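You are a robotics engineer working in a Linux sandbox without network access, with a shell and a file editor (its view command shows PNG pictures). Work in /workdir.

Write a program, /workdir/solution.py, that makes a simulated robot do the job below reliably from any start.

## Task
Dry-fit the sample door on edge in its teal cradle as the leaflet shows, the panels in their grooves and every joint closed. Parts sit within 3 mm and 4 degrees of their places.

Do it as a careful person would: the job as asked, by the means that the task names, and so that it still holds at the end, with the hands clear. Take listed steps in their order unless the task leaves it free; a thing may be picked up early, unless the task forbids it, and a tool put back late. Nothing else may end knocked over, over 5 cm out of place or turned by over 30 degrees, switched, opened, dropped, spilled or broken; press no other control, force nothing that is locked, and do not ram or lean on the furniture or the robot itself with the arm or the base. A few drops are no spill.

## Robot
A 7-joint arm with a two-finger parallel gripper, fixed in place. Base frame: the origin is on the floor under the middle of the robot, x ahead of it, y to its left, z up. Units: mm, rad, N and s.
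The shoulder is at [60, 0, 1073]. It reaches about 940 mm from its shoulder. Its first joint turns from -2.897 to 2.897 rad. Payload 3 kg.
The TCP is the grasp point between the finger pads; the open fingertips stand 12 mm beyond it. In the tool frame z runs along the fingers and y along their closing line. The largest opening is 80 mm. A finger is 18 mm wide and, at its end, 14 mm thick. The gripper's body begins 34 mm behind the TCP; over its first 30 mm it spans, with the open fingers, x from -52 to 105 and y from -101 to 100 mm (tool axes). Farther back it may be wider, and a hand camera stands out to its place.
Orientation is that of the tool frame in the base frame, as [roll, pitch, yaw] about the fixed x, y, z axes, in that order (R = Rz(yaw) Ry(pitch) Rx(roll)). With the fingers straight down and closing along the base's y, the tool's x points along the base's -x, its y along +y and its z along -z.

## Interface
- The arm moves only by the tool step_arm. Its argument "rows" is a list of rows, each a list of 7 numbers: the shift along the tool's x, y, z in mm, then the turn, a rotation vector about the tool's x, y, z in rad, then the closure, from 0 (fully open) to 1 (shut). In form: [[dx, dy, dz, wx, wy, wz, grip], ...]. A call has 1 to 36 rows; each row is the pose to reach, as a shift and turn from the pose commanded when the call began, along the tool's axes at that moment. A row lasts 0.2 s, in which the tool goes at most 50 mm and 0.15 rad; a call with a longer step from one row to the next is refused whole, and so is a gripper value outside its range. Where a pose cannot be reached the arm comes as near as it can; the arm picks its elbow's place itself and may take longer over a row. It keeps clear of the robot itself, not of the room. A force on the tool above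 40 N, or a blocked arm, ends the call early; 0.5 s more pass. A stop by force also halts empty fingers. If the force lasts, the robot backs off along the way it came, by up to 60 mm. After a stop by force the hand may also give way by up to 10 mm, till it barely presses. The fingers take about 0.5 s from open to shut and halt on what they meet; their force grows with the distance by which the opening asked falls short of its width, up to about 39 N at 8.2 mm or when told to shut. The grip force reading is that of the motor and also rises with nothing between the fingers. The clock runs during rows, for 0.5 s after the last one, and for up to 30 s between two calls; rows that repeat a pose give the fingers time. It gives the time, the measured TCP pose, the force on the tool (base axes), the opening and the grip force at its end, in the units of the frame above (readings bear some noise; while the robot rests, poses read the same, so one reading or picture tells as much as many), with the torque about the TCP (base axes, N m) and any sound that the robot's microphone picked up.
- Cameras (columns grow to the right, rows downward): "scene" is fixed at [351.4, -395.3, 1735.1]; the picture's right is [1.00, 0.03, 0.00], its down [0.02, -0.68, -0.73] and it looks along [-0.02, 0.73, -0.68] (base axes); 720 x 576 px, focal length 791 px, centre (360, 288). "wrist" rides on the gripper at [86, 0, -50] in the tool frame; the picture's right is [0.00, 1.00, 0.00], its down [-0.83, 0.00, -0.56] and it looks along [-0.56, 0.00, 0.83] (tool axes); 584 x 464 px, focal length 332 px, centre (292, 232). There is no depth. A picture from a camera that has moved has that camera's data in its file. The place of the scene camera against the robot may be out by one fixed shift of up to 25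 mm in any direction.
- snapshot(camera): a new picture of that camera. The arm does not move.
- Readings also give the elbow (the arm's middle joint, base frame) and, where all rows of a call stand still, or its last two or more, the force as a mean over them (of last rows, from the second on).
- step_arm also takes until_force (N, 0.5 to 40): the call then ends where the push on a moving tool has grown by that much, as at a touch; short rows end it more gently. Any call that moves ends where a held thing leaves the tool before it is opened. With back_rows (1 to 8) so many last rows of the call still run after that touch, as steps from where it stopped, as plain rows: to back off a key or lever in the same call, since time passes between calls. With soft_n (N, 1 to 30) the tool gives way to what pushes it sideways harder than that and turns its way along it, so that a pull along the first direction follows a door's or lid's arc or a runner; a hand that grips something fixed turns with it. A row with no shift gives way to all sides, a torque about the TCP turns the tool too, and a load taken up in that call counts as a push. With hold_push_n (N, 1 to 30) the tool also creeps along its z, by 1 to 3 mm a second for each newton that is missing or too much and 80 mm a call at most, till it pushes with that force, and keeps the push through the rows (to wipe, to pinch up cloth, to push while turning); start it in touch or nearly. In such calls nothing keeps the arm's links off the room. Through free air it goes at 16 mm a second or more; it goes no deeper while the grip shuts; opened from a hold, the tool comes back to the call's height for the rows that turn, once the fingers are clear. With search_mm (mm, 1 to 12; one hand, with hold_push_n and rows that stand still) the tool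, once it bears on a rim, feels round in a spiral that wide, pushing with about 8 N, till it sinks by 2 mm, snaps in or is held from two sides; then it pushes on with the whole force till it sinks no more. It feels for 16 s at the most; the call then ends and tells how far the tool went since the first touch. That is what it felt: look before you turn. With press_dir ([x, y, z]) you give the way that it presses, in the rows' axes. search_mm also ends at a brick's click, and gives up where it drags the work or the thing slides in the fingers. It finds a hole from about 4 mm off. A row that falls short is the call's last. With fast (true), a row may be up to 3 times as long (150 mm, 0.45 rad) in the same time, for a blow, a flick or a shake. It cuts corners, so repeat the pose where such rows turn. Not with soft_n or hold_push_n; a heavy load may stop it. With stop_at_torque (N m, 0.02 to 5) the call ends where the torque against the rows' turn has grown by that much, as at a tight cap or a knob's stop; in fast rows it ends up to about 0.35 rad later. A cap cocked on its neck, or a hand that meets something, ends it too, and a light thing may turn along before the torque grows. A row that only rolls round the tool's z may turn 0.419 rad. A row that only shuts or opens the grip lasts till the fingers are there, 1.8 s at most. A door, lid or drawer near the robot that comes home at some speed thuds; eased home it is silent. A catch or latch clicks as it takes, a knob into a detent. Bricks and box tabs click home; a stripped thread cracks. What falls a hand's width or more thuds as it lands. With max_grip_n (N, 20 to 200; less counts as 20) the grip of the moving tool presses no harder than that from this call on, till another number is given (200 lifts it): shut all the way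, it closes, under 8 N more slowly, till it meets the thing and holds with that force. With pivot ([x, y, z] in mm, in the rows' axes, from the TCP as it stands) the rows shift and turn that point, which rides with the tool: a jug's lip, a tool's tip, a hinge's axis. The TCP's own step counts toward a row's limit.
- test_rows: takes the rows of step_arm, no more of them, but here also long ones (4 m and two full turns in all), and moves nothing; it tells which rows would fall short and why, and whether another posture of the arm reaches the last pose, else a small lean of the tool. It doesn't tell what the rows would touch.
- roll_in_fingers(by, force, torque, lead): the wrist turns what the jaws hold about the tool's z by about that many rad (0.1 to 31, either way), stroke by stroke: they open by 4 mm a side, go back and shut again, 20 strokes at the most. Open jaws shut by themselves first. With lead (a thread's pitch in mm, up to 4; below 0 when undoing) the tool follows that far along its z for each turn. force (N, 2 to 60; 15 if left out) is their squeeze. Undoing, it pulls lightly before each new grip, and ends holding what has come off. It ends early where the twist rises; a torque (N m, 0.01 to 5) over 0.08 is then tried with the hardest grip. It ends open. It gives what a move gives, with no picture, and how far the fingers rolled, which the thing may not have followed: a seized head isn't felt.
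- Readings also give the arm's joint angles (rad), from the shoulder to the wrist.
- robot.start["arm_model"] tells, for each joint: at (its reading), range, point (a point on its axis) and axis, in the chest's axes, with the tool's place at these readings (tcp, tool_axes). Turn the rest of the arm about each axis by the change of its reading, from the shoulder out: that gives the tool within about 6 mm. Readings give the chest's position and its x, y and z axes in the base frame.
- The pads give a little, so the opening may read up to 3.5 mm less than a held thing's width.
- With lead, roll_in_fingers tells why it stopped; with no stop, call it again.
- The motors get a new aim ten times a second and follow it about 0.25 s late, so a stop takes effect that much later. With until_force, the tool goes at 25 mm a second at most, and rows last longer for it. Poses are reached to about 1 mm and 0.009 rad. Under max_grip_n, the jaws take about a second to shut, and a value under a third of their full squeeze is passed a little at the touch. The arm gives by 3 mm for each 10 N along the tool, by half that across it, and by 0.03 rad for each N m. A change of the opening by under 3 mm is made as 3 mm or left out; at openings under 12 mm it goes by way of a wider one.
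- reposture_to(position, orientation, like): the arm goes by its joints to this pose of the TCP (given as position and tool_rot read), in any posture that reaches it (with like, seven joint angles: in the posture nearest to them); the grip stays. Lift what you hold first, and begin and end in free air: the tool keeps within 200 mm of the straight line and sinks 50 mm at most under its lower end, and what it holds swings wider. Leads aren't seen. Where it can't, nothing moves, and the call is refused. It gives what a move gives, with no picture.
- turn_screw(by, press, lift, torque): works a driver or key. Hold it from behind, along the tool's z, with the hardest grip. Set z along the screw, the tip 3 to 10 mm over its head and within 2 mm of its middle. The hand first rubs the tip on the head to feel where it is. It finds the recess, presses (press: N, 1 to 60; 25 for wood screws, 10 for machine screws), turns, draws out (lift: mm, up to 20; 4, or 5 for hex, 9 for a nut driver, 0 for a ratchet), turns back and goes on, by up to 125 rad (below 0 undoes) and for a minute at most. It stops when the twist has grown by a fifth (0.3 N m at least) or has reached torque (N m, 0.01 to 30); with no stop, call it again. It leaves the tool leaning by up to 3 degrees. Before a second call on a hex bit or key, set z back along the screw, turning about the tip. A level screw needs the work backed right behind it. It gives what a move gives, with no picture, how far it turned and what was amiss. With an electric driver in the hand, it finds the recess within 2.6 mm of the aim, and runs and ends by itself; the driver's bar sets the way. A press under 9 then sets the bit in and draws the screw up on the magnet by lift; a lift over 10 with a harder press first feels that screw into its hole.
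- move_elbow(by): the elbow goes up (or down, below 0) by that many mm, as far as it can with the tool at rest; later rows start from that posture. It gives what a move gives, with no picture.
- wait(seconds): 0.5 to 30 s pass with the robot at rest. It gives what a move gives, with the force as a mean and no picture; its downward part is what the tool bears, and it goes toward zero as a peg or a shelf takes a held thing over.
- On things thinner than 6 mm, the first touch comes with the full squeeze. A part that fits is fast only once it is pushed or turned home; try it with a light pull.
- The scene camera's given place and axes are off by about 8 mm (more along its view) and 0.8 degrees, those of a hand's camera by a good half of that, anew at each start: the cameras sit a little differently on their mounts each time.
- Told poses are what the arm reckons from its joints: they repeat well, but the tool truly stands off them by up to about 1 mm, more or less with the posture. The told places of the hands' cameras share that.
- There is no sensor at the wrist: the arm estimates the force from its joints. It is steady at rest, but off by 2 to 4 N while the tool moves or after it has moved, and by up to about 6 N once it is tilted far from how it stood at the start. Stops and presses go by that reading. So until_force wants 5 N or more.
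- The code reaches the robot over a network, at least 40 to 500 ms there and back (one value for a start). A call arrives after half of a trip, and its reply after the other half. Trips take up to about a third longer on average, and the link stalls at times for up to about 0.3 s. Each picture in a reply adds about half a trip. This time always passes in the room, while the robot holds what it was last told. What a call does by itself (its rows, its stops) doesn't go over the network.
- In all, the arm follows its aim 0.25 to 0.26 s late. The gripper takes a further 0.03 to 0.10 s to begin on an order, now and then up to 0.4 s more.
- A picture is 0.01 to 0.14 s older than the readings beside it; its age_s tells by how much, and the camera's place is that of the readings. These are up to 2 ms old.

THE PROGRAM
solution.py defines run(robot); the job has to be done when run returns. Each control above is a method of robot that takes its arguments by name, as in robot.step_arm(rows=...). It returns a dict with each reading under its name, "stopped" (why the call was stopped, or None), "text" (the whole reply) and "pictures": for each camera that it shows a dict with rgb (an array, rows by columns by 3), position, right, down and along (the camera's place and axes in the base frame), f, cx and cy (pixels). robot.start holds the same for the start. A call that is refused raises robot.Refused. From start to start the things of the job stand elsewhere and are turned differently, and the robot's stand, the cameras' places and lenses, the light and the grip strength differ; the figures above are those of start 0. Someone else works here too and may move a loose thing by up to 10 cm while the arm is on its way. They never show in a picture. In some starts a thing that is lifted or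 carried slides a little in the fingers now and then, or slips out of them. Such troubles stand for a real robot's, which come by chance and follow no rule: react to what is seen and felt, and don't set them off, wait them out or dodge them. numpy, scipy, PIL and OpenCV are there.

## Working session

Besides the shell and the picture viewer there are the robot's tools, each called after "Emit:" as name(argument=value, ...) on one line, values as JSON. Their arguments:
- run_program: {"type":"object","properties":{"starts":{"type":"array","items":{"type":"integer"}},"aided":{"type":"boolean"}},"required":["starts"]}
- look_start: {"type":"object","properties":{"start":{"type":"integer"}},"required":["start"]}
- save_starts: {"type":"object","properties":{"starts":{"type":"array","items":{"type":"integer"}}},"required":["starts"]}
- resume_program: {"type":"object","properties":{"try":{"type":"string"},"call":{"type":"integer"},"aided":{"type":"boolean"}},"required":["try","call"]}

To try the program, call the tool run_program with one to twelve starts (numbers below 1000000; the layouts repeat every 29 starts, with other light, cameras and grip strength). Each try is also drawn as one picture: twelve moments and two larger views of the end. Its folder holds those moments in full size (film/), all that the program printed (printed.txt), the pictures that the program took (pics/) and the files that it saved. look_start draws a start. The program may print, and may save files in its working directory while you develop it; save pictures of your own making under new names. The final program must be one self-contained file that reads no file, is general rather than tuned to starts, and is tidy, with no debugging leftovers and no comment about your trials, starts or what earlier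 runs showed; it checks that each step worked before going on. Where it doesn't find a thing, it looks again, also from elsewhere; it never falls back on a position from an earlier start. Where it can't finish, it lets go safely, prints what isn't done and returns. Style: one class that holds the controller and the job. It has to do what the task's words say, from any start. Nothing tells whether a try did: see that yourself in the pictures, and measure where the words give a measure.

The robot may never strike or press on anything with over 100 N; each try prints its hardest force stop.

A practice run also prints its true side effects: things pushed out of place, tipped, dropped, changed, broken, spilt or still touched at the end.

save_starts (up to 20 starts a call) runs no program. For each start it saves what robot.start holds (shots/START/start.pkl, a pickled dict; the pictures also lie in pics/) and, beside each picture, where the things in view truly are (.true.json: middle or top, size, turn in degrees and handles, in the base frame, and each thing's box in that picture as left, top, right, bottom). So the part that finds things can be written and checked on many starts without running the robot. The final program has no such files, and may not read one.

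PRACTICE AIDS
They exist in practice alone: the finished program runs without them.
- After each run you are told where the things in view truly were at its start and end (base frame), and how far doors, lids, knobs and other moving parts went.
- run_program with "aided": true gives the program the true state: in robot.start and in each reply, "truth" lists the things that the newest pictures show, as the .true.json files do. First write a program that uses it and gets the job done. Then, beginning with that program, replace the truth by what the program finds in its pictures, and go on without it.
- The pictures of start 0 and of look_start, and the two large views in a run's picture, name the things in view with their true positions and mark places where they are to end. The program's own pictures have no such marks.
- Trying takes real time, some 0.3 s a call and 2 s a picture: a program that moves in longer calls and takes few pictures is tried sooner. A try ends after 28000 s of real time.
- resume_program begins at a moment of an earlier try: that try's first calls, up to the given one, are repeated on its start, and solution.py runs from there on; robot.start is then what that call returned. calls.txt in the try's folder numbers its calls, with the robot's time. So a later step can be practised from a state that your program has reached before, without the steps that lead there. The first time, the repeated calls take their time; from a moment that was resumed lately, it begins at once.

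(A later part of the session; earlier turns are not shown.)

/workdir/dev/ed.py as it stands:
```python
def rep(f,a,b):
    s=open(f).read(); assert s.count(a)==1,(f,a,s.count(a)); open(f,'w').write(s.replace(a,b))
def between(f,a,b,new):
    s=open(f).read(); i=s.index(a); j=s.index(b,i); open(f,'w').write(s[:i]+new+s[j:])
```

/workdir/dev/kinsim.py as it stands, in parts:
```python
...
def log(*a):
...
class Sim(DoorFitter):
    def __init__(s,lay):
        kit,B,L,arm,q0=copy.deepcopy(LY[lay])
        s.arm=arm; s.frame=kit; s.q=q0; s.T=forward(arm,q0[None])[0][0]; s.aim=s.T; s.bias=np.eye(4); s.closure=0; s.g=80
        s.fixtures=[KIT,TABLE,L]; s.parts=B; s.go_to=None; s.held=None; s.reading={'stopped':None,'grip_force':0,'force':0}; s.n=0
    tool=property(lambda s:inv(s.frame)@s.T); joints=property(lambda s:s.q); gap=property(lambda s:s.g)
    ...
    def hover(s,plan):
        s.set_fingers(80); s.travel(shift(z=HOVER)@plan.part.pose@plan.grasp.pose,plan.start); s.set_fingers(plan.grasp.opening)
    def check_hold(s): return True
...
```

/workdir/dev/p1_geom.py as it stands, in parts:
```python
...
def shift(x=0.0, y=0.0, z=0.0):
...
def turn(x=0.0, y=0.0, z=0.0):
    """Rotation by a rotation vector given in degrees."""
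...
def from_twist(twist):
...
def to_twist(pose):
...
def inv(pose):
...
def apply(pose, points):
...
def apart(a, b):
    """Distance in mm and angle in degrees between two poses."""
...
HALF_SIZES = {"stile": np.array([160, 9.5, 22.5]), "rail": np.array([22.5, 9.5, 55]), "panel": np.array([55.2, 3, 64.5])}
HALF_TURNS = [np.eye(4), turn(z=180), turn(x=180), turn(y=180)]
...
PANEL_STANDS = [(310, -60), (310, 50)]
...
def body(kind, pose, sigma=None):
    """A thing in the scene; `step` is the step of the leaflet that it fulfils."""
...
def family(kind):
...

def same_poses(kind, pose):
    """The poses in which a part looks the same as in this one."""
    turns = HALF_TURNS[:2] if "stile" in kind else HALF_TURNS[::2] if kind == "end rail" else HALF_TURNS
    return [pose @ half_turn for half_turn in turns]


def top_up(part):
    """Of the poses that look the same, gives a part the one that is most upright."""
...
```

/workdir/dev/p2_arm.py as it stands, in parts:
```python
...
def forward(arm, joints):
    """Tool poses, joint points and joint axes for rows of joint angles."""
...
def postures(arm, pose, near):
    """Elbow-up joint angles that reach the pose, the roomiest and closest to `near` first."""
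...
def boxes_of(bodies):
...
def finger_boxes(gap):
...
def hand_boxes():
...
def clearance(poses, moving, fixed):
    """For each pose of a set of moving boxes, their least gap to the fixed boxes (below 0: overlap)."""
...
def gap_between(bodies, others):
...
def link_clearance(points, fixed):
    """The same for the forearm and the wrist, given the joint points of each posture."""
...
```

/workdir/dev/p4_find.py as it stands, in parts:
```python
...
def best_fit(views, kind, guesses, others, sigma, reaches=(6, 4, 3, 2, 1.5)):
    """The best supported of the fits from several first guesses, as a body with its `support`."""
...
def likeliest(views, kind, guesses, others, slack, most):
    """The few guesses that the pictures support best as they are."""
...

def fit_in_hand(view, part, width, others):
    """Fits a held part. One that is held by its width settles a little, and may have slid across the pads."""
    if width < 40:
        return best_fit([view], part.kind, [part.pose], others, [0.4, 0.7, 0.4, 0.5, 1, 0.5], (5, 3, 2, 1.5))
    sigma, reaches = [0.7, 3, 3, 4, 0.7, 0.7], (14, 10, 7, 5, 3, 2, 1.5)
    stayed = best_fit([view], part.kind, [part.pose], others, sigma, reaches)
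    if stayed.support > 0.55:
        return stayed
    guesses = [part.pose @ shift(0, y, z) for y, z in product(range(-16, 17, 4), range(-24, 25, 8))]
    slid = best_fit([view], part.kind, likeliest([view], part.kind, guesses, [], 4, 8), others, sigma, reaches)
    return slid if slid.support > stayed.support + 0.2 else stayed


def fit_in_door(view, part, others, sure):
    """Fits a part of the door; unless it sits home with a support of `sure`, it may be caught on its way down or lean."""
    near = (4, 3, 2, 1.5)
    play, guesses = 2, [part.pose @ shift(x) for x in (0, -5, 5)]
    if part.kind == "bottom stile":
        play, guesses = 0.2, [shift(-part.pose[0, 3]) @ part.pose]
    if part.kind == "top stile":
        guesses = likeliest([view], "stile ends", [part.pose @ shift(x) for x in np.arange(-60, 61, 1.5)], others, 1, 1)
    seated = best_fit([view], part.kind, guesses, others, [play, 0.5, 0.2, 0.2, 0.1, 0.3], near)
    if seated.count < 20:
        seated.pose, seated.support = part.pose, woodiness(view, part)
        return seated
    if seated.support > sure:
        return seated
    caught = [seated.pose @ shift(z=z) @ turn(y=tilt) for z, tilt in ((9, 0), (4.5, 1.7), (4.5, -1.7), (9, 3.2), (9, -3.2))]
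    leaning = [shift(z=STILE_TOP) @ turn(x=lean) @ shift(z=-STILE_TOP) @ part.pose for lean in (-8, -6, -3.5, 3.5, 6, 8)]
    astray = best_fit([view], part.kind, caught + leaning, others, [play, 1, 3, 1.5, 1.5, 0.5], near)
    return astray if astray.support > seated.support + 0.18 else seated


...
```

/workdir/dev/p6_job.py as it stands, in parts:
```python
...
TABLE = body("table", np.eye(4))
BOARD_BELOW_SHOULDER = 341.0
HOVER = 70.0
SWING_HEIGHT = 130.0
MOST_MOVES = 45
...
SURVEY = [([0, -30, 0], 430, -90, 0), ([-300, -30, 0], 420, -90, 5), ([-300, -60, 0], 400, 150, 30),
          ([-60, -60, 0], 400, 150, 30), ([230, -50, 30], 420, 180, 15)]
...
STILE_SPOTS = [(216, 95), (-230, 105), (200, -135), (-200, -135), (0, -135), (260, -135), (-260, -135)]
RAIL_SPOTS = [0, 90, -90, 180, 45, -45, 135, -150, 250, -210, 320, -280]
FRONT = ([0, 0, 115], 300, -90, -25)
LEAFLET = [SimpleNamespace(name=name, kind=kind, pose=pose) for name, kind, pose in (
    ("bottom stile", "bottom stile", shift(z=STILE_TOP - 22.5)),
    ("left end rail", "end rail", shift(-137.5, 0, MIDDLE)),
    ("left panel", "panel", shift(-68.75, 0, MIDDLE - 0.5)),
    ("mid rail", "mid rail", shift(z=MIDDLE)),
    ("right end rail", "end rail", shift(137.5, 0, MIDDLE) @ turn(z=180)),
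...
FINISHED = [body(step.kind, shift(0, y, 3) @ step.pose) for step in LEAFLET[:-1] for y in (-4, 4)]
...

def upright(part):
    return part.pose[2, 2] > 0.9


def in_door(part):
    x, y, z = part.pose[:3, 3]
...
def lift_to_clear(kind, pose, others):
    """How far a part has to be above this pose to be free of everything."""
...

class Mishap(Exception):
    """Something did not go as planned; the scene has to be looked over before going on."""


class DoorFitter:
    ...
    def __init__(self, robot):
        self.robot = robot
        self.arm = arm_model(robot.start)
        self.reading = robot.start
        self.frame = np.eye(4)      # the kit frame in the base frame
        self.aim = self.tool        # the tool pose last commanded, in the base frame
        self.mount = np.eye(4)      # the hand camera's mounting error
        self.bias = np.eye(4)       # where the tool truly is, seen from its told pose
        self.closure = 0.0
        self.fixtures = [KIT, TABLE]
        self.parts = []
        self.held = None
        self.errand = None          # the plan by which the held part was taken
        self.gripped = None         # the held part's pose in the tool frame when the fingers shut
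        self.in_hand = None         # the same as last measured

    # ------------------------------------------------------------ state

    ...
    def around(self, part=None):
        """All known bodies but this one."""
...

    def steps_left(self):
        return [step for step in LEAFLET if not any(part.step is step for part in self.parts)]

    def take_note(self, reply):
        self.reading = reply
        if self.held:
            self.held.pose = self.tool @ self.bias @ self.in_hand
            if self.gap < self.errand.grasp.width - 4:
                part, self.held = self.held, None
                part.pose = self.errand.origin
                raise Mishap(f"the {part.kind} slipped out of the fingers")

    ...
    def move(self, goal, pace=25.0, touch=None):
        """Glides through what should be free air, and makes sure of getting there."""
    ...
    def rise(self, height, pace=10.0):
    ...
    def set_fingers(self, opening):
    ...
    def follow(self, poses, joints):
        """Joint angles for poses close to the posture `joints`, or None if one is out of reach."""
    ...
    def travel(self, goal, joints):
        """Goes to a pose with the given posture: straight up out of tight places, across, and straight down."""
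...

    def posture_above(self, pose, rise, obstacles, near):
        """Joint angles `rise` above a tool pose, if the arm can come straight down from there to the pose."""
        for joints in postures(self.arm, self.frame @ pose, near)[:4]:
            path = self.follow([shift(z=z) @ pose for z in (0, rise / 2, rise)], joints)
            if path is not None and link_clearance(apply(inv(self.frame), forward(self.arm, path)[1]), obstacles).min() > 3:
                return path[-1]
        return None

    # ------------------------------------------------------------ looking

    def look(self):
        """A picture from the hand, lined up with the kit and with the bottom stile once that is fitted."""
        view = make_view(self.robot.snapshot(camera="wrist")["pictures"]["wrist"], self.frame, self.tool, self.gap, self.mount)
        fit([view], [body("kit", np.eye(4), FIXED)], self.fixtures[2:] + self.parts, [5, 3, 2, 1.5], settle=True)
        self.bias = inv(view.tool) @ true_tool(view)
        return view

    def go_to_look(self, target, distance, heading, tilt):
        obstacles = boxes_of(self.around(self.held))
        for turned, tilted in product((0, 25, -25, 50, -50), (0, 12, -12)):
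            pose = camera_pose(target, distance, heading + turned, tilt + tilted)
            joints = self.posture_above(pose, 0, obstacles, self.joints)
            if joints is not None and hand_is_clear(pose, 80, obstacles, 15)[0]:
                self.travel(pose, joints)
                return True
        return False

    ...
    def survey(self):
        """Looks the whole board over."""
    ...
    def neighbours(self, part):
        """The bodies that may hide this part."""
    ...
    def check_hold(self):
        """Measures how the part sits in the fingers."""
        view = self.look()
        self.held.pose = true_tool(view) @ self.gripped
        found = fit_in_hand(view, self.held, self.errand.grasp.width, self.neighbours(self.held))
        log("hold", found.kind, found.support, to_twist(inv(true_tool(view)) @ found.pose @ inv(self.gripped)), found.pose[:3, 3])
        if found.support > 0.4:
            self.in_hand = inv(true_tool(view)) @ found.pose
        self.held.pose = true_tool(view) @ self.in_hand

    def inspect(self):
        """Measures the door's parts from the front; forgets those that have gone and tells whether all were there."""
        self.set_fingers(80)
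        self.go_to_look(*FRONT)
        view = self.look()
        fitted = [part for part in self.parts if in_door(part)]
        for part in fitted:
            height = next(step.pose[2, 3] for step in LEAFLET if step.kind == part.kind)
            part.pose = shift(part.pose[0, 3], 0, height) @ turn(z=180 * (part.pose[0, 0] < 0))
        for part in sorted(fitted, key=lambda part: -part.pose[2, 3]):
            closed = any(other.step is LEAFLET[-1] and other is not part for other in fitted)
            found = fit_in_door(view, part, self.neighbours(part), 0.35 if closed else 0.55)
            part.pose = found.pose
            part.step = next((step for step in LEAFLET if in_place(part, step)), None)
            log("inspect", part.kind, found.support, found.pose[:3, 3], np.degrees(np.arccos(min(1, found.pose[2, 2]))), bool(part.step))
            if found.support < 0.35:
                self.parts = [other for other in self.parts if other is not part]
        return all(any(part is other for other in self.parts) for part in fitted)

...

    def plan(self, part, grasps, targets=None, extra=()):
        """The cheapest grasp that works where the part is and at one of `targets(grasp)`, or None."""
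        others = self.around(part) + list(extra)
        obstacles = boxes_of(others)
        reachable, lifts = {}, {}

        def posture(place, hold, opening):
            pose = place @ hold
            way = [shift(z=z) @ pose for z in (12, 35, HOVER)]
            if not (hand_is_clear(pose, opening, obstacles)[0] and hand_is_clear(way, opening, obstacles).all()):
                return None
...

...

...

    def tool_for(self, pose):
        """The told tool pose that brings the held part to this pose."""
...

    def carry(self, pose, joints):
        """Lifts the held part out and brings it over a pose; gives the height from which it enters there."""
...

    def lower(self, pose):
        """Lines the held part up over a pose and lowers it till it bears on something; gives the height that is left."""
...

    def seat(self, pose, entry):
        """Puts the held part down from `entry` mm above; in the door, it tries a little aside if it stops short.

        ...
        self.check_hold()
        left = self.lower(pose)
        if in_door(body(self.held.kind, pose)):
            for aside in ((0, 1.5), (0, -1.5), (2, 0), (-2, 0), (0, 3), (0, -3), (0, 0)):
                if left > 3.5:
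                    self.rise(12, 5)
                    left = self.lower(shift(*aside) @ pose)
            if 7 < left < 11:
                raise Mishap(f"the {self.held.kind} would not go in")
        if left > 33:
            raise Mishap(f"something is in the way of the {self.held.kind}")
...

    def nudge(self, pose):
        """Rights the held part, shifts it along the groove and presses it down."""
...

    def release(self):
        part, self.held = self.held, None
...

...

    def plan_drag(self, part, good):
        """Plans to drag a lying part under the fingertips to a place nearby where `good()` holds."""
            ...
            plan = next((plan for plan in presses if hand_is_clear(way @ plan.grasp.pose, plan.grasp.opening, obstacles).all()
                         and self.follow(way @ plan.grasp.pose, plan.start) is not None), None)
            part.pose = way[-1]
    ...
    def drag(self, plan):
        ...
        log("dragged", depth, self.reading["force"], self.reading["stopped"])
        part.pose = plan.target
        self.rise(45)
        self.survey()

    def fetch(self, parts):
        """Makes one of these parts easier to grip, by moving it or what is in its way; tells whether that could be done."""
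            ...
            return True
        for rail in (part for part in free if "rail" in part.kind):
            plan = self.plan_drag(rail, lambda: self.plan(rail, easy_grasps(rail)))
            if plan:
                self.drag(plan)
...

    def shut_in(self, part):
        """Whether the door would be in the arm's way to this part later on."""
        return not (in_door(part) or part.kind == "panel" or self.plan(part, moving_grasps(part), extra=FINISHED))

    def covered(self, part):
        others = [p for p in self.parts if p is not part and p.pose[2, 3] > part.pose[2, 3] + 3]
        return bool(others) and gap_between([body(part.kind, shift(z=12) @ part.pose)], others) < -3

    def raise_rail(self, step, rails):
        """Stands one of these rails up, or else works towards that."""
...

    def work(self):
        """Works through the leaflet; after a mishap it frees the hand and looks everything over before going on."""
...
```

View /workdir/v/m.png

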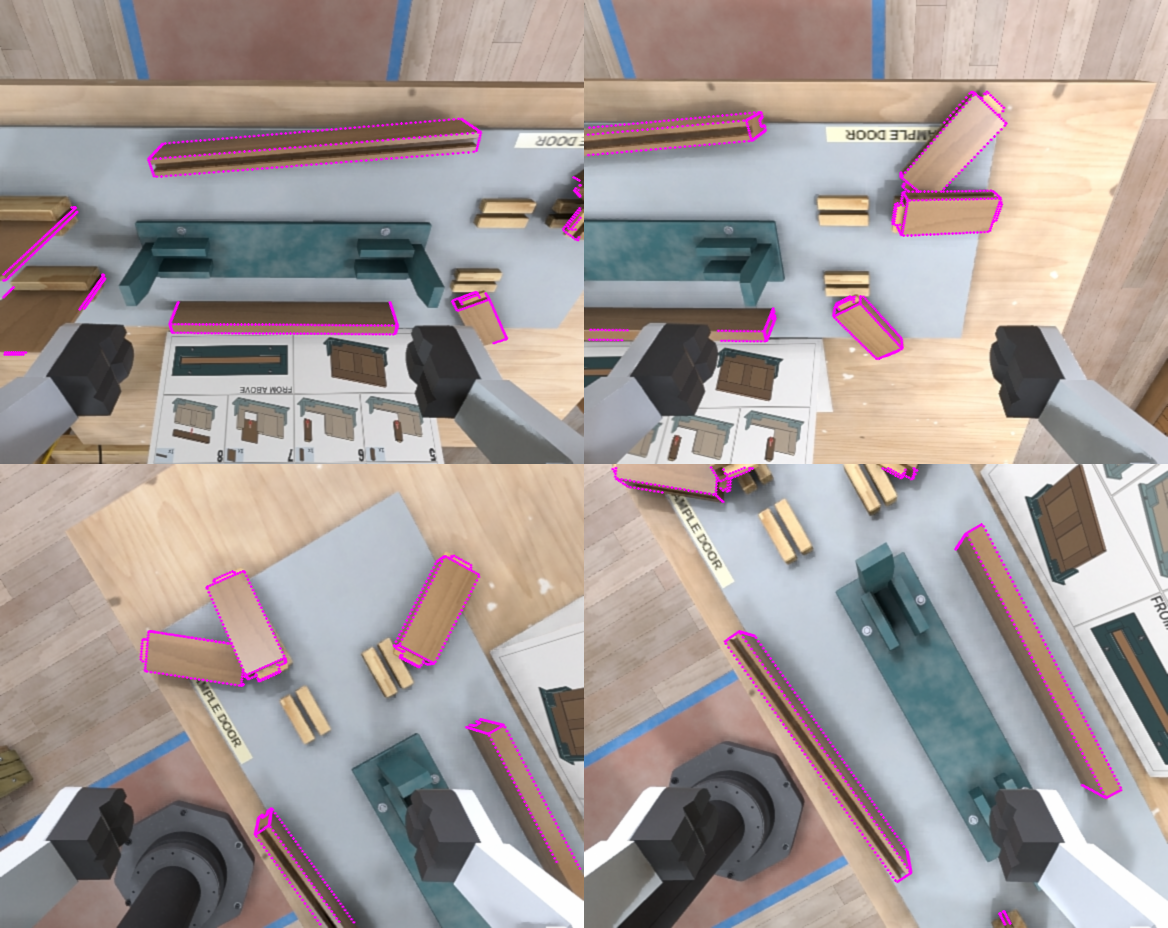

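```bash
cd /workdir/dev; cat > p5_grasp.py <<'P'

# ---------------------------------------------------------------- grasps

HAND = hand_boxes()
FINGERTIP = 11.5        # how far the fingers reach beyond the TCP


def option(cost, pose, settled, width, opening, firm=False):
    """A way to hold a part: the tool's pose in the part's frame as it comes, and once the pads have squared the part.

    In a firm grasp the part hangs below the fingers and keeps its place in them.
    """
    return SimpleNamespace(cost=cost, pose=pose, settled=settled, width=width, opening=opening, firm=firm)


def points_down(tool):
    return tool[..., 2, 2] < -0.3


def top_grasps(part):
    """Grasps over the top edge of a part, across its thickness."""
    _, half, top = HALF_SIZES[family(part.kind)]
    if "stile" in part.kind:
        places, depths, rolls = (0, -30, 30, -60, 60), (18, 13, 9, 6), (0, -3, 3, -5.5, 5.5, -8, 8, -13, 13)
    else:
        places, depths, rolls = (0,), (24 if part.kind == "panel" else 18, 14), (0,)
    options = []
    for x, depth, roll, heading, tilt in product(places, depths, rolls, (0, 180), (0, -12, 12, -24, 24)):
        poses = (shift(x, 0, top - depth) @ turn(z=heading) @ turn(x=r) @ turn(y=tilt) @ turn(x=180) for r in (roll, 0))
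        cost = abs(x) / 15 + abs(roll) / 4 + abs(tilt) / 8 + (depths[0] - depth) / 12 + (depth < 8) / 2
        options.append(option(cost, *poses, 2 * half, 2 * half + 22, firm=True))
    return options


def upper_sides(part):
    """For each long side that faces up, two frames with y into it and z along it, and the part's half sizes in them."""
    lengthwise = turn(y=90 * ("stile" in part.kind))
    frames = [lengthwise @ turn(z=side) @ turn(y=end) for side, end in product((0, 90, 180, 270), (0, 180))]
    return [(frame, np.abs(frame[:3, :3]).T @ HALF_SIZES[family(part.kind)])
            for frame in frames if (part.pose @ frame)[2, 1] < -0.3]


def side_grasps(part, places, leans, rolls=(0,)):
    """Grasps over a long side of a lying rail or stile; `lean` is the fingers' angle to its length, 90 being square."""
    options = []
    for frame, (across, high, _) in upper_sides(part):
        depths = (5.5, 3, 0.5) if high < 10 else (16, 10, 5)
        for (i, place), (j, lean), (k, depth), roll in product(*map(enumerate, (places, leans, depths)), rolls):
            poses = [frame @ shift(0, depth - high, place) @ turn(z=r) @ turn(x=lean) @ turn(z=-90) @ turn(x=180) for r in (roll, 0)]
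            options += [option(0.5 * i + 0.5 * j + 0.83 * k + abs(roll) / 4 + n, *poses, 2 * across, 2 * across + room)
                        for n, room in enumerate((27, 15, 8)) if room > 5 + abs(roll) / 3]
    return options


def moving_grasps(part):
    """All grasps by which a stile or rail can be moved elsewhere as it is."""
    if upright(part):
        return top_grasps(part)
    return side_grasps(part, (0, 15, -15, 30, -30, 40, -40, 48, -48), (90, 75, 105, 60, 120, 50), (0, -6, 6, -12, 12))


def easy_grasps(part):
    """A few grasps of a lying part that leave the fingers plenty of room."""
    return [grasp for grasp in side_grasps(part, (0, 35, -35), (90, 60, 120)) if grasp.opening > grasp.width + 20]


def scoops():
    """Grasps of a leaning panel's edge or corner. The hand may come in steeper than the panel, which then swings into line."""
    anchors = [(x, 0) for x in (0, -35, 35)] + [(side * 55, side * tilt) for tilt in (45, 32, 58) for side in (-1, 1)]
    options = []
    for flip, (x, tilt), skew, side, reach in product(HALF_TURNS, anchors, (0, 15, 28, 38, 47, 55), (-1, 1), (20, 14)):
        edge = flip @ shift(x, 0, 64.5) @ turn(y=tilt) @ turn(x=180)
        depth = reach + 6 * bool(tilt)
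        span = (depth * np.sin(np.radians(skew)) + 6) / np.cos(np.radians(skew))
        pose = edge @ shift(y=-3 * side) @ turn(x=skew * side) @ shift(0, side * span / 2, depth - FINGERTIP)
        cost = skew / 15 + (20 - reach) / 5 + abs(x) / 70 + abs(tilt) / 60
        options.append(option(cost, pose, edge @ shift(z=depth - FINGERTIP), 6.0, span + 16))
    return options


def fingertip_presses(part):
    """Ways to put both fingertips on the upper side of a lying part; wide apart they steer it best."""
    spreads = [(56, 0, 0)] + [(22, place, 0) for place in (-25, 25)] + list(product([12], (0, -30, 30), (-45, 45, 90)))
    options = []
    for (frame, half), (opening, place, yaw), lean in product(upper_sides(part), spreads, (0, 20, -20, 35, -35, 48, -48)):
        pose = (frame @ shift(0, -half[1], place) @ turn(y=yaw) @ turn(z=lean) @ turn(x=-90)
                @ shift(-9 * np.sign(lean), 0, -FINGERTIP))
        options.append(option(abs(lean) / 30 - opening / 15 + abs(place) / 30, pose, pose, 0.0, opening))
    return sorted(options, key=lambda press: press.cost)


def hand_is_clear(poses, opening, obstacles, margin=1.0):
    """For each tool pose, whether fingers and hand keep clear of the obstacles."""
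    poses = np.reshape(poses, (-1, 4, 4))
    near = np.linalg.norm(obstacles[0][:, :3, 3] - poses[:, :3, 3].mean(0), axis=1) - np.linalg.norm(obstacles[1], axis=1)
    near = near < 250 + np.linalg.norm(np.ptp(poses[:, :3, 3], axis=0))
    obstacles = obstacles[0][near], obstacles[1][near]
    if not near.any():
        return np.ones(len(poses), bool)
    return (clearance(poses, finger_boxes(opening), obstacles) > margin) & (clearance(poses, HAND, obstacles) > margin + 3)


def way_out(tool, opening, obstacles, part):
    """The direction in which the open hand can leave a part: straight up or else backwards; None if it has no room.

    With the part in its fingers it always goes straight up.
    """
    def is_clear(way, things):
        return hand_is_clear([shift(*way * d) @ tool for d in (0, 12, 24, 35, HOVER)], opening, things).all()

    up, back = np.array([0, 0, 1.0]), -tool[:3, 2]
    if not (hand_is_clear(tool, opening, obstacles)[0] and is_clear(up, obstacles)):
        return None
    if back[2] > 0.6 and (part is None or is_clear(up, part)):
        return up
    return back if is_clear(back, obstacles) and (part is None or is_clear(back, part)) else None
P
python - <<'P'
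from ed import *
f='p6_job.py'
rep(f,'''def upright(part):
    return part.pose[2, 2] > 0.9


''','')
rep('p1_geom.py','''def same_poses(''','''def upright(part):
    return part.pose[2, 2] > 0.9


def same_poses(''')
rep(f,'HOVER = 70.0\n','')
rep('p5_grasp.py','HAND = hand_boxes()\n','HAND = hand_boxes()\nHOVER = 70.0            # from how far off a part is measured before it is gripped\n')
rep(f,'RAIL_SPOTS = [0, 90, -90, 180, 45, -45, 135, -150, 250, -210, 320, -280]\n','''RAIL_SPOTS = [(x, -118) for x in (0, 90, -90, 180, 45, -45, 135, -150, 250, -210, 320, -280)]
END_SPOTS = [(-230, -125), (230, -125), (0, -120), (-380, -125), (380, -125), (-360, 110), (-110, -120), (110, -120), (230, 110)]
''')
rep(f,'''        self.in_hand = None         # the same as last measured
''','''        self.in_hand = None         # the same as last measured
        self.misses = []            # tool poses at which a grip has failed
''')
between(f,'    def posture_above','    # ------------------------------------------------------------ looking','''    def posture_for(self, poses, obstacles):
        """Joint angles for the last of these tool poses, if the arm can go straight from there to the others."""
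        for joints in postures(self.arm, self.frame @ poses[0], self.joints)[:4]:
            path = self.follow(poses, joints)
            if path is not None and link_clearance(apply(inv(self.frame), forward(self.arm, path)[1]), obstacles).min() > 3:
                return path[-1]
        return None

''')
rep(f,'self.posture_above(pose, 0, obstacles, self.joints)','self.posture_for([pose], obstacles)')
rep(f,'self.errand.grasp.width, self.neighbours(self.held))','self.errand.grasp, self.neighbours(self.held))')
between(f,'    def plan(self','    def tool_for','''    def plan(self, part, grasps, targets=None, extra=(), for_later=False):
        """The cheapest grasp that works where the part is and at one of the target poses, or None.

        `for_later` asks for a target from which the part is easy to take again.
        """
        others = self.around(part) + list(extra)
        obstacles, places = boxes_of(others), np.array([part.pose, *(targets or [])])
        lift = cache(lambda i: max(HOVER, lift_to_clear(part.kind, places[i], others) + 35))
        reachable, awkward = {}, {}

        def access(i, hold, opening, grips):
            tool = places[i] @ hold
            way = way_out(tool, opening, obstacles, boxes_of([body(part.kind, places[i])]) if grips else None)
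            if way is None:
                return None
            key = (*np.round(tool[:3, :3].ravel() * 20), *np.round(tool[:3, 3] / 10), way[2] == 1)
            if key not in reachable:
                offsets = [(0, 0, 0), HOVER * way, (0, 0, lift(i) / 2), (0, 0, lift(i))]
                reachable[key] = self.posture_for([shift(*offset) @ tool for offset in offsets], obstacles)
            return None if reachable[key] is None else SimpleNamespace(pose=places[i], joints=reachable[key], way=way)

        def cost(grasp):
            return grasp.cost + 2 * sum(max(apart(miss, part.pose @ grasp.pose)) < 8 for miss in self.misses)

        for grasp in sorted((grasp for grasp in grasps if points_down(part.pose @ grasp.pose)), key=cost):
            choices = [i for i in np.flatnonzero(points_down(places @ grasp.settled)) if i and not awkward.get(i)]
            start = (choices or targets is None) and access(0, grasp.pose, grasp.opening, grasp.width > 0)
            if start and targets is None:
                return SimpleNamespace(part=part, grasp=grasp, cost=cost(grasp), start=start, end=None)
            for i in choices if start else []:
                end = access(i, grasp.settled, grasp.width + 14, True)
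                if end and for_later and i not in awkward:
                    awkward[i] = not self.handy(part, places[i])
                if end and not awkward.get(i):
                    return SimpleNamespace(part=part, grasp=grasp, cost=cost(grasp), start=start, end=end)
        return None

    def hover(self, plan):
        """Goes close to a part, measures it from there and sets the fingers."""
        part, tool = plan.part, plan.part.pose @ plan.grasp.pose
        self.set_fingers(80)
        self.travel(shift(*HOVER * plan.start.way) @ tool, plan.start.joints)
        sigma, guesses = [2, 2, 0.4, 1, 0.4, 2], [part.pose]
        if not upright(part):
            vertical = np.abs(part.pose[2, :3])
            sigma, guesses = np.r_[3 - 1.5 * vertical, 2 + vertical], [shift(*d * tool[:3, 1]) @ part.pose for d in (0, -7, 7)]
        found = best_fit([self.look()], part.kind, guesses, self.neighbours(part), sigma, (8, 6, 4, 3, 2, 1.5))
        log("hover", part.kind, found.support, to_twist(inv(part.pose) @ found.pose), found.pose[:3, 3])
        self.misses.append(tool)
        if found.support < 0.4:
            raise Mishap(f"the {part.kind} is no longer where it was")
        part.pose = plan.start.pose = found.pose
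        self.set_fingers(plan.grasp.opening)

    def pick(self, plan):
        part, grasp = plan.part, plan.grasp
        log("pick", part.kind, grasp.cost, grasp.opening, part.pose[:3, 3], to_twist(grasp.pose), plan.end.pose[:3, 3], apart(grasp.pose, grasp.settled)[1])
        self.hover(plan)
        goal = part.pose @ grasp.pose @ inv(self.bias)
        self.move(shift(*35 * plan.start.way) @ goal)
        self.move(goal, 4, 10)
        self.set_fingers(0)
        log("gap", self.gap, self.reading["grip_force"], self.reading["force"])
        if not -3.5 < self.gap - grasp.width < 2 + 0.8 * apart(grasp.pose, grasp.settled)[1]:
            raise Mishap(f"the fingers missed the {part.kind}")
        offset = to_twist(inv(self.tool @ self.bias) @ part.pose @ grasp.pose) * [1, 0, 1, 0, 1, 0]
        self.held, self.errand, part.step = part, plan, None
        self.gripped = self.in_hand = from_twist(offset) @ inv(grasp.settled)
        self.held.pose = self.tool @ self.bias @ self.in_hand

''')
rep(f,'part.pose = self.errand.origin','part.pose = self.errand.start.pose')
between(f,'    def carry(','    def lower(','''    def lift(self):
        """Lifts the held part free of everything, and makes sure that the pads lie flat on it."""
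        self.rise(lift_to_clear(self.held.kind, self.held.pose, self.around(self.held)) + 35, 8)
        log("lifted", self.gap, self.reading["force"])
        if self.gap > self.errand.grasp.width + 2:
            raise Mishap(f"the {self.held.kind} is askew in the fingers")

''')
rep(f,'''        left = self.lower(pose)
        if in_door(body(self.held.kind, pose)):
            for aside in ((0, 1.5), (0, -1.5), (2, 0), (-2, 0), (0, 3), (0, -3), (0, 0)):
                if left > 3.5:
                    self.rise(12, 5)
                    left = self.lower(shift(*aside) @ pose)
            if 7 < left < 11:
                raise Mishap(f"the {self.held.kind} would not go in")
''','''        left, fitting = self.lower(pose), in_door(body(self.held.kind, pose))
        for aside in ((0, 1.5), (0, -1.5), (2, 0), (-2, 0), (0, 3), (0, -3), (0, 0)):
            if left > 3.5 and fitting or left > 22 and self.held.kind == "panel":
                self.rise(12, 5)
                left = self.lower(shift(*aside) @ pose)
        if 7 < left < 11 and fitting:
            raise Mishap(f"the {self.held.kind} would not go in")
''')
rep(f,'in the door, it tries a little aside if it stops short.','at a groove or slot, it tries a little aside if it stops short.')
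between(f,'    def release(self)','    def plan_drag','''    def release(self, way):
        part, self.held = self.held, None
        top_up(part)
        self.set_fingers(self.errand.grasp.width + 14)
        self.move(shift(*HOVER * way) @ inv(self.frame) @ self.aim, 10)

    def place(self, site):
        """Brings the held part to a site from above and lets go."""
        entry = lift_to_clear(self.held.kind, site.pose, self.around(self.held))
        self.travel(shift(z=entry + 35) @ site.pose @ inv(self.in_hand), site.joints)
        self.check_hold()
        self.seat(site.pose, entry)
        self.release(site.way)

    def transfer(self, plan):
        self.pick(plan)
        self.lift()
        self.misses.pop()
        self.place(plan.end)

    def let_go(self):
        """Frees the hand after a mishap: what it holds goes back where it came from, or else straight down."""
        if not self.held:
            self.set_fingers(min(self.gap + 14, 80))
            self.rise(60)
            return
        try:
            self.lift()
            self.place(self.errand.start)
        except Mishap:
            if self.held:
                self.lower(shift(z=-self.held.pose[2, 3]) @ self.held.pose)
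                self.release(-self.tool[:3, 2])

    # ------------------------------------------------------------ parts that lie

    def plan_parking(self, stile):
        """Plans to put a stile on edge, the right way up, at a free spot."""
        spots = [shift(x, y, 22.5) @ turn(z=yaw + 180 * (stile.pose[0, 0] < 0)) for yaw in (0, 180) for x, y in STILE_SPOTS]
        return self.plan(stile, top_grasps(stile), spots, for_later=True)

    def plan_upending(self, stile):
        """Plans to stand a stile on its end, where the hand can take it by any side."""
        spots = [shift(x, y, 160) @ turn(z=yaw) @ turn(y=end) for (x, y), yaw, end in product(END_SPOTS, range(0, 360, 45), (90, -90))]
        return self.plan(stile, side_grasps(stile, (0, 25, -25), (64, 58), (0, -10, 10)), spots, for_later=True)

    def plan_rail(self, rail):
        """Plans to stand a rail in the groove: at its place if the fingers have room there, else beside it."""
        step = next(step for step in self.steps_left() + LEAFLET if step.kind == rail.kind)
        spots = [shift(x - step.pose[0, 3]) @ step.pose for x in (55 if step.kind == "mid rail" else step.pose[0, 3], 55, -55)]
        standing = [TABLE] + [part for part in self.parts if in_door(part) and part.kind != "bottom stile" and part is not rail]
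        spots = [spot for spot in spots if gap_between([body(rail.kind, spot)], standing) > 10][:1]
        grasps, plans = side_grasps(rail, (40, 30, 48, 20), (45, 50, 40, 55)), []
        for spot, facing in product(spots, (0, 180) if rail.kind == "end rail" else (0,)):
            plan = self.plan(rail, grasps, same_poses(rail.kind, spot @ turn(z=facing)))
            if plan:
                plan.cost += facing / 60
                plans.append(plan)
        return cheapest(plans)

    def plan_stand_up(self, part):
        """Plans the next move towards having a part upright where it is easy to take."""
        if part.kind == "panel":
            spots = [shift(x, y, 64.5) for x, y in PANEL_STANDS]
            spots = [spot for spot in spots if gap_between([body("panel", spot)], self.other_parts(part)) > 10]
            return self.plan(part, scoops(), [pose for spot in spots for pose in same_poses("panel", spot)])
        return self.plan_rail(part) if "rail" in part.kind else self.plan_parking(part) or self.plan_upending(part)

    def handy(self, part, pose):
        """Whether a part that is put down like this can be taken easily when its turn comes."""
        start, part.pose = part.pose, pose
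        if gap_between([part], self.other_parts(part)) < 25:
            plan = None
        elif upright(part):
            plan = self.plan(part, top_grasps(part), extra=FINISHED)
        else:
            plan = self.plan_stand_up(part)
        part.pose = start
        return plan is not None and plan.cost < 5

    def move_aside(self, part):
        """Moves a stile or a lying rail to a free spot; tells whether a way was found."""
        places = product(STILE_SPOTS, [90]) if "stile" in part.kind else product(RAIL_SPOTS, (0, 35, -35))
        spots = [shift(x, y, half[1]) @ turn(z=yaw) @ turn(x=-90) @ inv(frame)
                 for ((x, y), yaw), (frame, half) in product(places, upper_sides(part))]
        if "stile" in part.kind and upright(part):
            plan = self.plan_parking(part)
        else:
            plan = self.plan(part, moving_grasps(part), spots, for_later=True)
        if plan:
            self.transfer(plan)
        return bool(plan)

''')
rep(f,'''self.follow(way @ plan.grasp.pose, plan.start)''','''self.follow(way @ plan.grasp.pose, plan.start.joints)''')
rep(f,'''    def steps_left(self):''','''    def other_parts(self, part):
        return [other for other in self.parts if other is not part]

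    def steps_left(self):''')
rep(f,'''                self.parts = [other for other in self.parts if other is not part]
        return all''','''                self.parts = self.other_parts(part)
        return all''')
rep(f,'''class Mishap(''','''def cheapest(plans):
    return min(filter(None, plans), key=lambda plan: plan.cost, default=None)


class Mishap(''')
rep(f,'''        part.pose = plan.target
        self.rise(45)
''','''        part.pose = plan.target
        self.misses.pop()
        self.rise(45)
''')
rep(f,'''        for rail in (part for part in free if "rail" in part.kind):
            plan = self.plan_drag(rail, lambda: self.plan(rail, easy_grasps(rail)))
''','''        for part in free:
            plan = self.plan_drag(part, lambda: self.plan(part, easy_grasps(part)))
''')
between(f,'    def raise_rail','    def work(self)','''    def stand_up(self, parts):
        """Stands one of these parts up, or else works towards that; tells whether anything could be done."""
        plan = cheapest(self.plan_stand_up(part) for part in parts if not self.covered(part))
        if plan:
            self.transfer(plan)
        return bool(plan) or self.fetch(parts)

    # ------------------------------------------------------------ the steps

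    def put_in(self, step, part):
        """Brings an upright part to its place from above, if it can be gripped; one that is nearly there first gets a nudge."""
        targets = sorted(same_poses(step.kind, step.pose), key=lambda pose: apart(pose, part.pose)[1])
        offset = np.abs(part.pose - step.pose)[:3, 3]
        part.nudged = not part.nudged and (offset < [7, 15, 3]).all() and apart(part.pose, targets[0])[1] < 10
        plan = self.plan(part, top_grasps(part), targets[:1] if part.nudged else targets)
        if plan and part.nudged:
            self.pick(plan)
            self.misses.pop()
            self.nudge(plan.end.pose)
            self.release(plan.end.way)
        elif plan:
            self.transfer(plan)
        return bool(plan)

    def advance(self, step):
        """Makes one move towards having this step done; what has fallen over is set up first, while the door is low."""
        if any(self.stand_up([part]) for part in self.parts if not upright(part) and "rail" not in part.kind):
            self.survey()
            return
        if step is LEAFLET[1] and any(self.shut_in(part) and self.fetch([part]) for part in self.parts):
            return
        parts = [part for part in self.parts if part.kind == step.kind and not part.step]
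        standing = sorted(filter(upright, parts), key=lambda part: apart(part.pose, step.pose)[0])
        lids = [part for part in self.parts if part.kind == "top stile" and in_door(part)]
        if not parts:
            raise Mishap(f"no {step.kind} is to be seen")
        if lids and step is not LEAFLET[-1]:
            if not self.move_aside(lids[0]):
                raise Mishap("the top stile can't be taken off again")
        elif not (any(self.put_in(step, part) for part in standing) or self.stand_up(parts)):
            raise Mishap(f"no {step.kind} can be gripped")
        if not self.inspect():
            raise Mishap("a part of the door is not where it was put")

''')
f='p4_find.py'
between(f,'def fit_in_hand','def fit_in_door','''def fit_in_hand(view, part, grasp, others):
    """Fits a held part. Unless the grasp is firm it settles a little, and may have slid across the pads."""
    if grasp.firm:
        return best_fit([view], part.kind, [part.pose], others, [0.4, 0.7, 0.4, 0.5, 1, 0.5], (5, 3, 2, 1.5))
    closing = np.abs(grasp.settled[:3, 1]).round()
    sigma, reaches = np.r_[3 - 2.3 * closing, 0.7 + 3.3 * closing], (14, 10, 7, 5, 3, 2, 1.5)
    stayed = best_fit([view], part.kind, [part.pose], others, sigma, reaches)
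    if stayed.support > 0.55:
        return stayed
    short, long = np.eye(3)[np.argsort(HALF_SIZES[family(part.kind)] * (1 - closing))[1:]]
    guesses = [part.pose @ shift(*a * short + b * long) for a, b in product(range(-16, 17, 4), range(-24, 25, 8))]
    slid = best_fit([view], part.kind, likeliest([view], part.kind, guesses, [], 4, 8), others, sigma, reaches)
    return slid if slid.support > stayed.support + 0.2 else stayed


''')
f='kinsim.py'
rep(f,"s.held=None; s.reading","s.held=None; s.misses=[]; s.reading")
rep(f,"s.travel(shift(z=HOVER)@plan.part.pose@plan.grasp.pose,plan.start);","s.travel(shift(*HOVER*plan.start.way)@plan.part.pose@plan.grasp.pose,plan.start.joints); s.misses.append(np.eye(4));")
P
(timeout 570 python kinsim.py $(seq 0 2 28) > s1.txt &  timeout 570 python kinsim.py $(seq 1 2 27) > s2.txt; wait); cat s1.txt s2.txt | sort -n; echo; cat k1.txt k2.txt | sort -n
```

```text
0 9 37 bot0.0 end0.8 pan0.0 mid0.0 mid0.0 end2.7 pan0.0 top3.5 
1 16 42 bot0.0 end3.3 pan0.0 mid0.8 mid0.0 end2.3 end0.8 end0.0 pan0.0 top5.5 
2 13 45 bot0.0 end0.5 pan0.0 mid2.3 mid0.8 mid0.0 end1.8 pan0.0 top3.5 
3 14 41 bot0.0 end0.8 pan0.0 mid2.2 mid0.0 end1.5 end2.3 pan0.0 top2.8 
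4 10 35 bot0.8 end0.8 pan0.0 mid0.0 mid0.0 end4.8 pan0.0 top3.5 
5 16 47 bot0.0 end0.8 pan0.0 mid3.3 mid0.8 mid0.0 end2.3 end0.8 pan0.0 top4.8 
6 46 48 bot0.0 top0.0 drag:end[18. 18.  0.]30 end1.0 end0.0 pan0.0 mid0.8 mid0.0 end1.3 pan0.0 top0.0 
7 221 25 bot0.8 end0.8 pan0.0 mid3.3 mid0.0 MISHAP:no end rail can be gripped MISHAP:no end rail can be gripped MISHAP:no end rail can be gripped MISHAP:no end rail can be gripped MISHAP:no end rail can be gripped MISHAP:no end rail can be gripped MISHAP:no end rail can be gripped MISHAP:no end rail can be gripped MISHAP:no end rail can be gripped right end rail, right panel, top stile
8 22 50 bot0.0 top2.1 end0.5 end2.3 pan0.0 mid0.8 mid0.0 end1.5 end2.8 pan0.0 top0.8 
9 20 40 bot0.0 end2.5 end0.8 pan0.0 mid0.0 mid0.0 end0.8 pan0.0 top4.8 
10 13 47 bot0.0 end0.5 end0.0 pan0.0 mid1.5 mid0.8 mid0.0 end4.7 pan0.0 top2.8 
11 9 34 bot0.4 end0.8 pan0.0 mid1.3 mid0.0 end0.8 pan0.0 top4.8 
12 20 47 bot0.0 mid1.5 end0.0 end0.0 pan0.0 mid0.8 mid0.0 end3.7 pan0.0 top5.5 
13 20 42 bot0.0 end0.5 end0.8 pan0.0 mid3.8 mid0.0 end1.3 pan0.0 top2.8 
14 10 41 bot0.0 end0.8 pan0.0 mid0.8 mid0.0 end1.8 end0.0 pan0.0 top5.5 
15 18 49 bot0.0 drag:mid[25.  0.  0.]0 end3.2 pan0.0 mid1.3 mid0.8 mid0.0 end0.8 pan0.0 top4.8 
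16 19 46 bot0.0 top2.1 end1.3 pan0.0 mid3.2 mid0.8 mid0.0 end2.3 pan0.0 top0.0 
17 13 48 bot0.0 top0.4 end0.0 end0.0 pan0.0 mid0.0 mid0.0 end4.7 end0.0 pan0.0 top0.0 
18 14 45 bot0.0 top0.4 end0.8 pan0.0 mid1.3 mid0.0 end2.3 end0.8 pan0.0 top0.0 
19 31 40 bot0.0 end0.0 pan0.0 mid0.8 mid0.0 end5.3 end0.8 pan0.0 top5.2 
20 24 38 bot3.5 end9.3 end0.8 pan0.0 mid4.7 mid0.0 end0.8 pan0.0 top5.5 
21 19 41 bot0.0 end0.8 pan0.0 mid0.8 mid0.0 end2.3 end0.8 pan0.0 top4.8 
22 10 40 bot0.0 end0.8 pan0.0 mid0.8 mid0.0 end0.0 end1.3 pan0.0 top5.2 
23 8 39 bot0.0 end0.8 pan0.0 mid1.0 mid0.0 end2.3 pan0.0 top2.8 
24 56 49 bot0.0 mid0.0 end3.3 pan0.0 mid0.8 mid0.0 end5.7 end0.8 pan0.0 top5.5 
25 15 48 bot0.0 end3.2 end0.0 pan0.0 mid0.8 mid0.0 end2.5 end2.8 pan0.0 top5.2 
26 40 47 bot0.0 top1.2 end1.8 end1.3 pan0.0 mid0.0 mid0.0 end2.3 pan0.0 top0.8 
27 17 46 bot0.0 top2.1 end1.0 pan0.0 mid0.8 mid0.0 end3.2 end1.3 pan0.0 top0.0 
28 12 47 bot0.0 top2.1 end0.5 pan0.0 mid0.8 mid0.0 end1.5 end1.3 pan0.0 top0.0 

0 9 41 bot0.0 top0.0 end0.8 pan0.0 mid0.0 mid0.0 end2.7 pan0.0 top0.0 
1 13 43 bot0.0 top0.0 end3.3 pan0.0 mid0.8 mid0.0 end2.3 end0.8 pan0.0 top0.0 
2 12 49 bot0.0 top0.0 end0.5 pan0.0 mid2.3 mid0.8 mid0.0 end1.8 pan0.0 top0.0 
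3 26 51 bot0.0 top0.0 end3.8 end0.0 pan0.0 mid2.2 mid0.0 end1.5 end2.3 pan0.0 top0.8 
4 12 42 bot0.8 top0.0 end0.8 pan0.0 mid0.0 mid0.0 end4.8 pan0.0 top0.0 
5 24 54 bot0.0 top0.0 end1.8 pan0.0 mid3.3 mid0.8 mid0.0 end2.3 end0.8 pan0.0 top0.0 
6 43 48 bot0.0 top0.0 drag:end[18. 18.  0.]30 end4.0 end0.0 pan0.0 mid0.8 mid0.0 end1.3 pan0.0 top0.0 
7 45 46 bot0.8 top0.0 drag:end[90.  0.  0.]30 SHORT SHORT end1.5 end0.8 pan0.0 mid3.3 mid0.0 end0.8 pan0.0 top0.0 
8 25 54 bot0.0 top2.1 end0.5 end2.3 pan0.0 mid0.8 mid0.0 end1.5 end2.3 pan0.0 top0.8 
9 23 44 bot0.0 top0.0 end0.5 end0.8 pan0.0 mid0.0 mid0.0 end0.8 pan0.0 top0.0 
10 12 49 bot0.0 top0.0 end3.5 end0.0 pan0.0 mid1.5 mid0.8 mid0.0 end4.7 pan0.0 top0.0 
11 9 43 bot0.4 top0.0 end0.8 pan0.0 mid1.3 mid0.0 end2.8 pan0.0 top0.0 
12 16 48 bot0.0 top0.0 mid1.5 end3.0 end0.0 pan0.0 mid0.8 mid0.0 end3.7 pan0.0 top0.0 
13 19 53 bot0.0 top0.0 end0.8 pan0.0 mid3.8 mid0.0 end3.7 end1.3 pan0.0 top0.0 
14 8 43 bot0.0 top0.0 end0.8 pan0.0 mid0.8 mid0.0 end4.8 end0.0 pan0.0 top0.8 
15 16 46 bot0.0 top0.0 drag:mid[25.  0.  0.]0 end3.2 pan0.0 mid1.3 mid0.8 mid0.0 end0.8 pan0.0 top0.0 
16 14 49 bot0.0 top2.1 end2.3 pan0.0 mid3.2 mid0.8 mid0.0 end2.3 pan0.0 top0.0 
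17 8 46 bot0.0 top0.4 end3.0 end0.0 pan0.0 mid0.0 mid0.0 end7.7 end0.0 pan0.0 top0.0 
18 14 53 bot0.0 top0.4 end0.8 pan0.0 mid1.3 mid0.0 end2.3 end0.8 pan0.0 top0.0 
19 19 46 bot0.0 top0.0 end0.0 pan0.0 mid0.8 mid0.0 end5.3 end0.8 pan0.0 top0.0 
20 18 44 bot3.5 top0.8 end9.3 end3.8 end0.0 pan0.0 mid4.7 mid0.0 end0.8 pan0.0 top0.0 
21 8 42 bot0.0 top0.0 end2.8 pan0.0 mid0.8 mid0.0 end0.8 pan0.0 top0.0 
22 8 43 bot0.0 top0.0 end2.8 pan0.0 mid0.8 mid0.0 end0.8 pan0.0 top0.0 
23 9 47 bot0.0 top0.0 end3.8 end0.0 pan0.0 mid1.0 mid0.0 end1.8 pan0.0 top0.8 
24 36 52 bot0.0 top0.0 mid0.0 end3.3 pan0.0 mid0.8 mid0.0 end4.3 end0.8 pan0.0 top0.0 
25 15 55 bot0.0 top0.0 end6.2 end0.0 pan0.0 mid0.8 mid0.0 end2.5 end2.3 pan0.0 top0.8 
26 33 49 bot0.0 top1.2 end1.8 end4.3 end0.0 pan0.0 mid0.0 mid0.0 end2.3 pan0.0 top0.8 
27 14 51 bot0.0 top2.1 end2.8 pan0.0 mid0.8 mid0.0 end3.2 end1.3 pan0.0 top0.0 
28 10 49 bot0.0 top2.1 end0.5 pan0.0 mid0.8 mid0.0 end1.5 end1.3 pan0.0 top0.0 
```

```bash
cd /workdir/dev; python - <<'P'
from ed import *
rep('p5_grasp.py',"cost = abs(x) / 15 + abs(roll) / 4 + abs(tilt) / 8 + (depths[0] - depth) / 12 + (depth < 8) / 2","cost = (x / 21) ** 2 + abs(roll) / 4 + abs(tilt) / 8 + (depths[0] - depth) / 12 + (depth < 8) / 2 + 4 * (abs(roll) > 10)")
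between('p6_job.py','    def shut_in','    def covered','''    def shut_in(self, part):
        """Whether the door would leave the arm no easy way to this part later on."""
        if in_door(part) or part.kind == "panel":
            return False
        return not self.plan(part, [grasp for grasp in moving_grasps(part) if grasp.cost < 7], extra=FINISHED)

''')
P
cat > t7.py <<'P'
from kinsim import *
f=Sim(7); f.go_to_look(*SURVEY[-1])
for p in f.parts:
    if 'rail' in p.kind:
        pl=f.plan(p,moving_grasps(p),extra=FINISHED)
        print(p.kind,p.pose[:3,3],p.pose[:3,2],pl and (pl.cost,pl.start.way,(p.pose@pl.grasp.pose)[:3,2],pl.start.joints), apply(f.frame,p.pose[:3,3]))
P
python t7.py; timeout 500 python kinsim.py 7
```

```text
end rail [-290.   118.     9.5] [-1.    0.05  0.  ] None [728.  530.  741.5]
mid rail [-263.  -124.     9.5] [-1.   -0.07  0.  ] (1.0, array([0., 0., 1.]), array([ 0.,  0., -1.]), array([ 0.86,  0.68,  0.01,  1.77, -0.01,  0.69, -0.77])) [486.  503.  741.5]
end rail [ -24.  -181.     4.5] [-0.77 -0.62 -0.17] (2.0, array([0., 0., 1.]), array([ 0.07,  0.19, -0.98]), array([ 1.6 ,  0.45, -0.82,  2.57,  0.64,  0.22,  1.11])) [429.  264.  736.5]
7 46 45 bot0.8 top0.0 drag:end[90.  0.  0.]30 SHORT SHORT end1.5 end0.8 pan0.0 mid3.3 mid0.0 end0.8 pan0.0 top0.0 
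```

```bash
cd /workdir/dev; (python tl2.py $(seq 0 2 54) > s1.txt 2>&1 &  python tl2.py $(seq 1 2 53) > s2.txt 2>&1; wait); cat s1.txt s2.txt | sort -n | cut -c1-230
```

```text
Still running in the background as job /tmp/bash_jobs.1000/3e8e3af53da3 (pid 8155).
```

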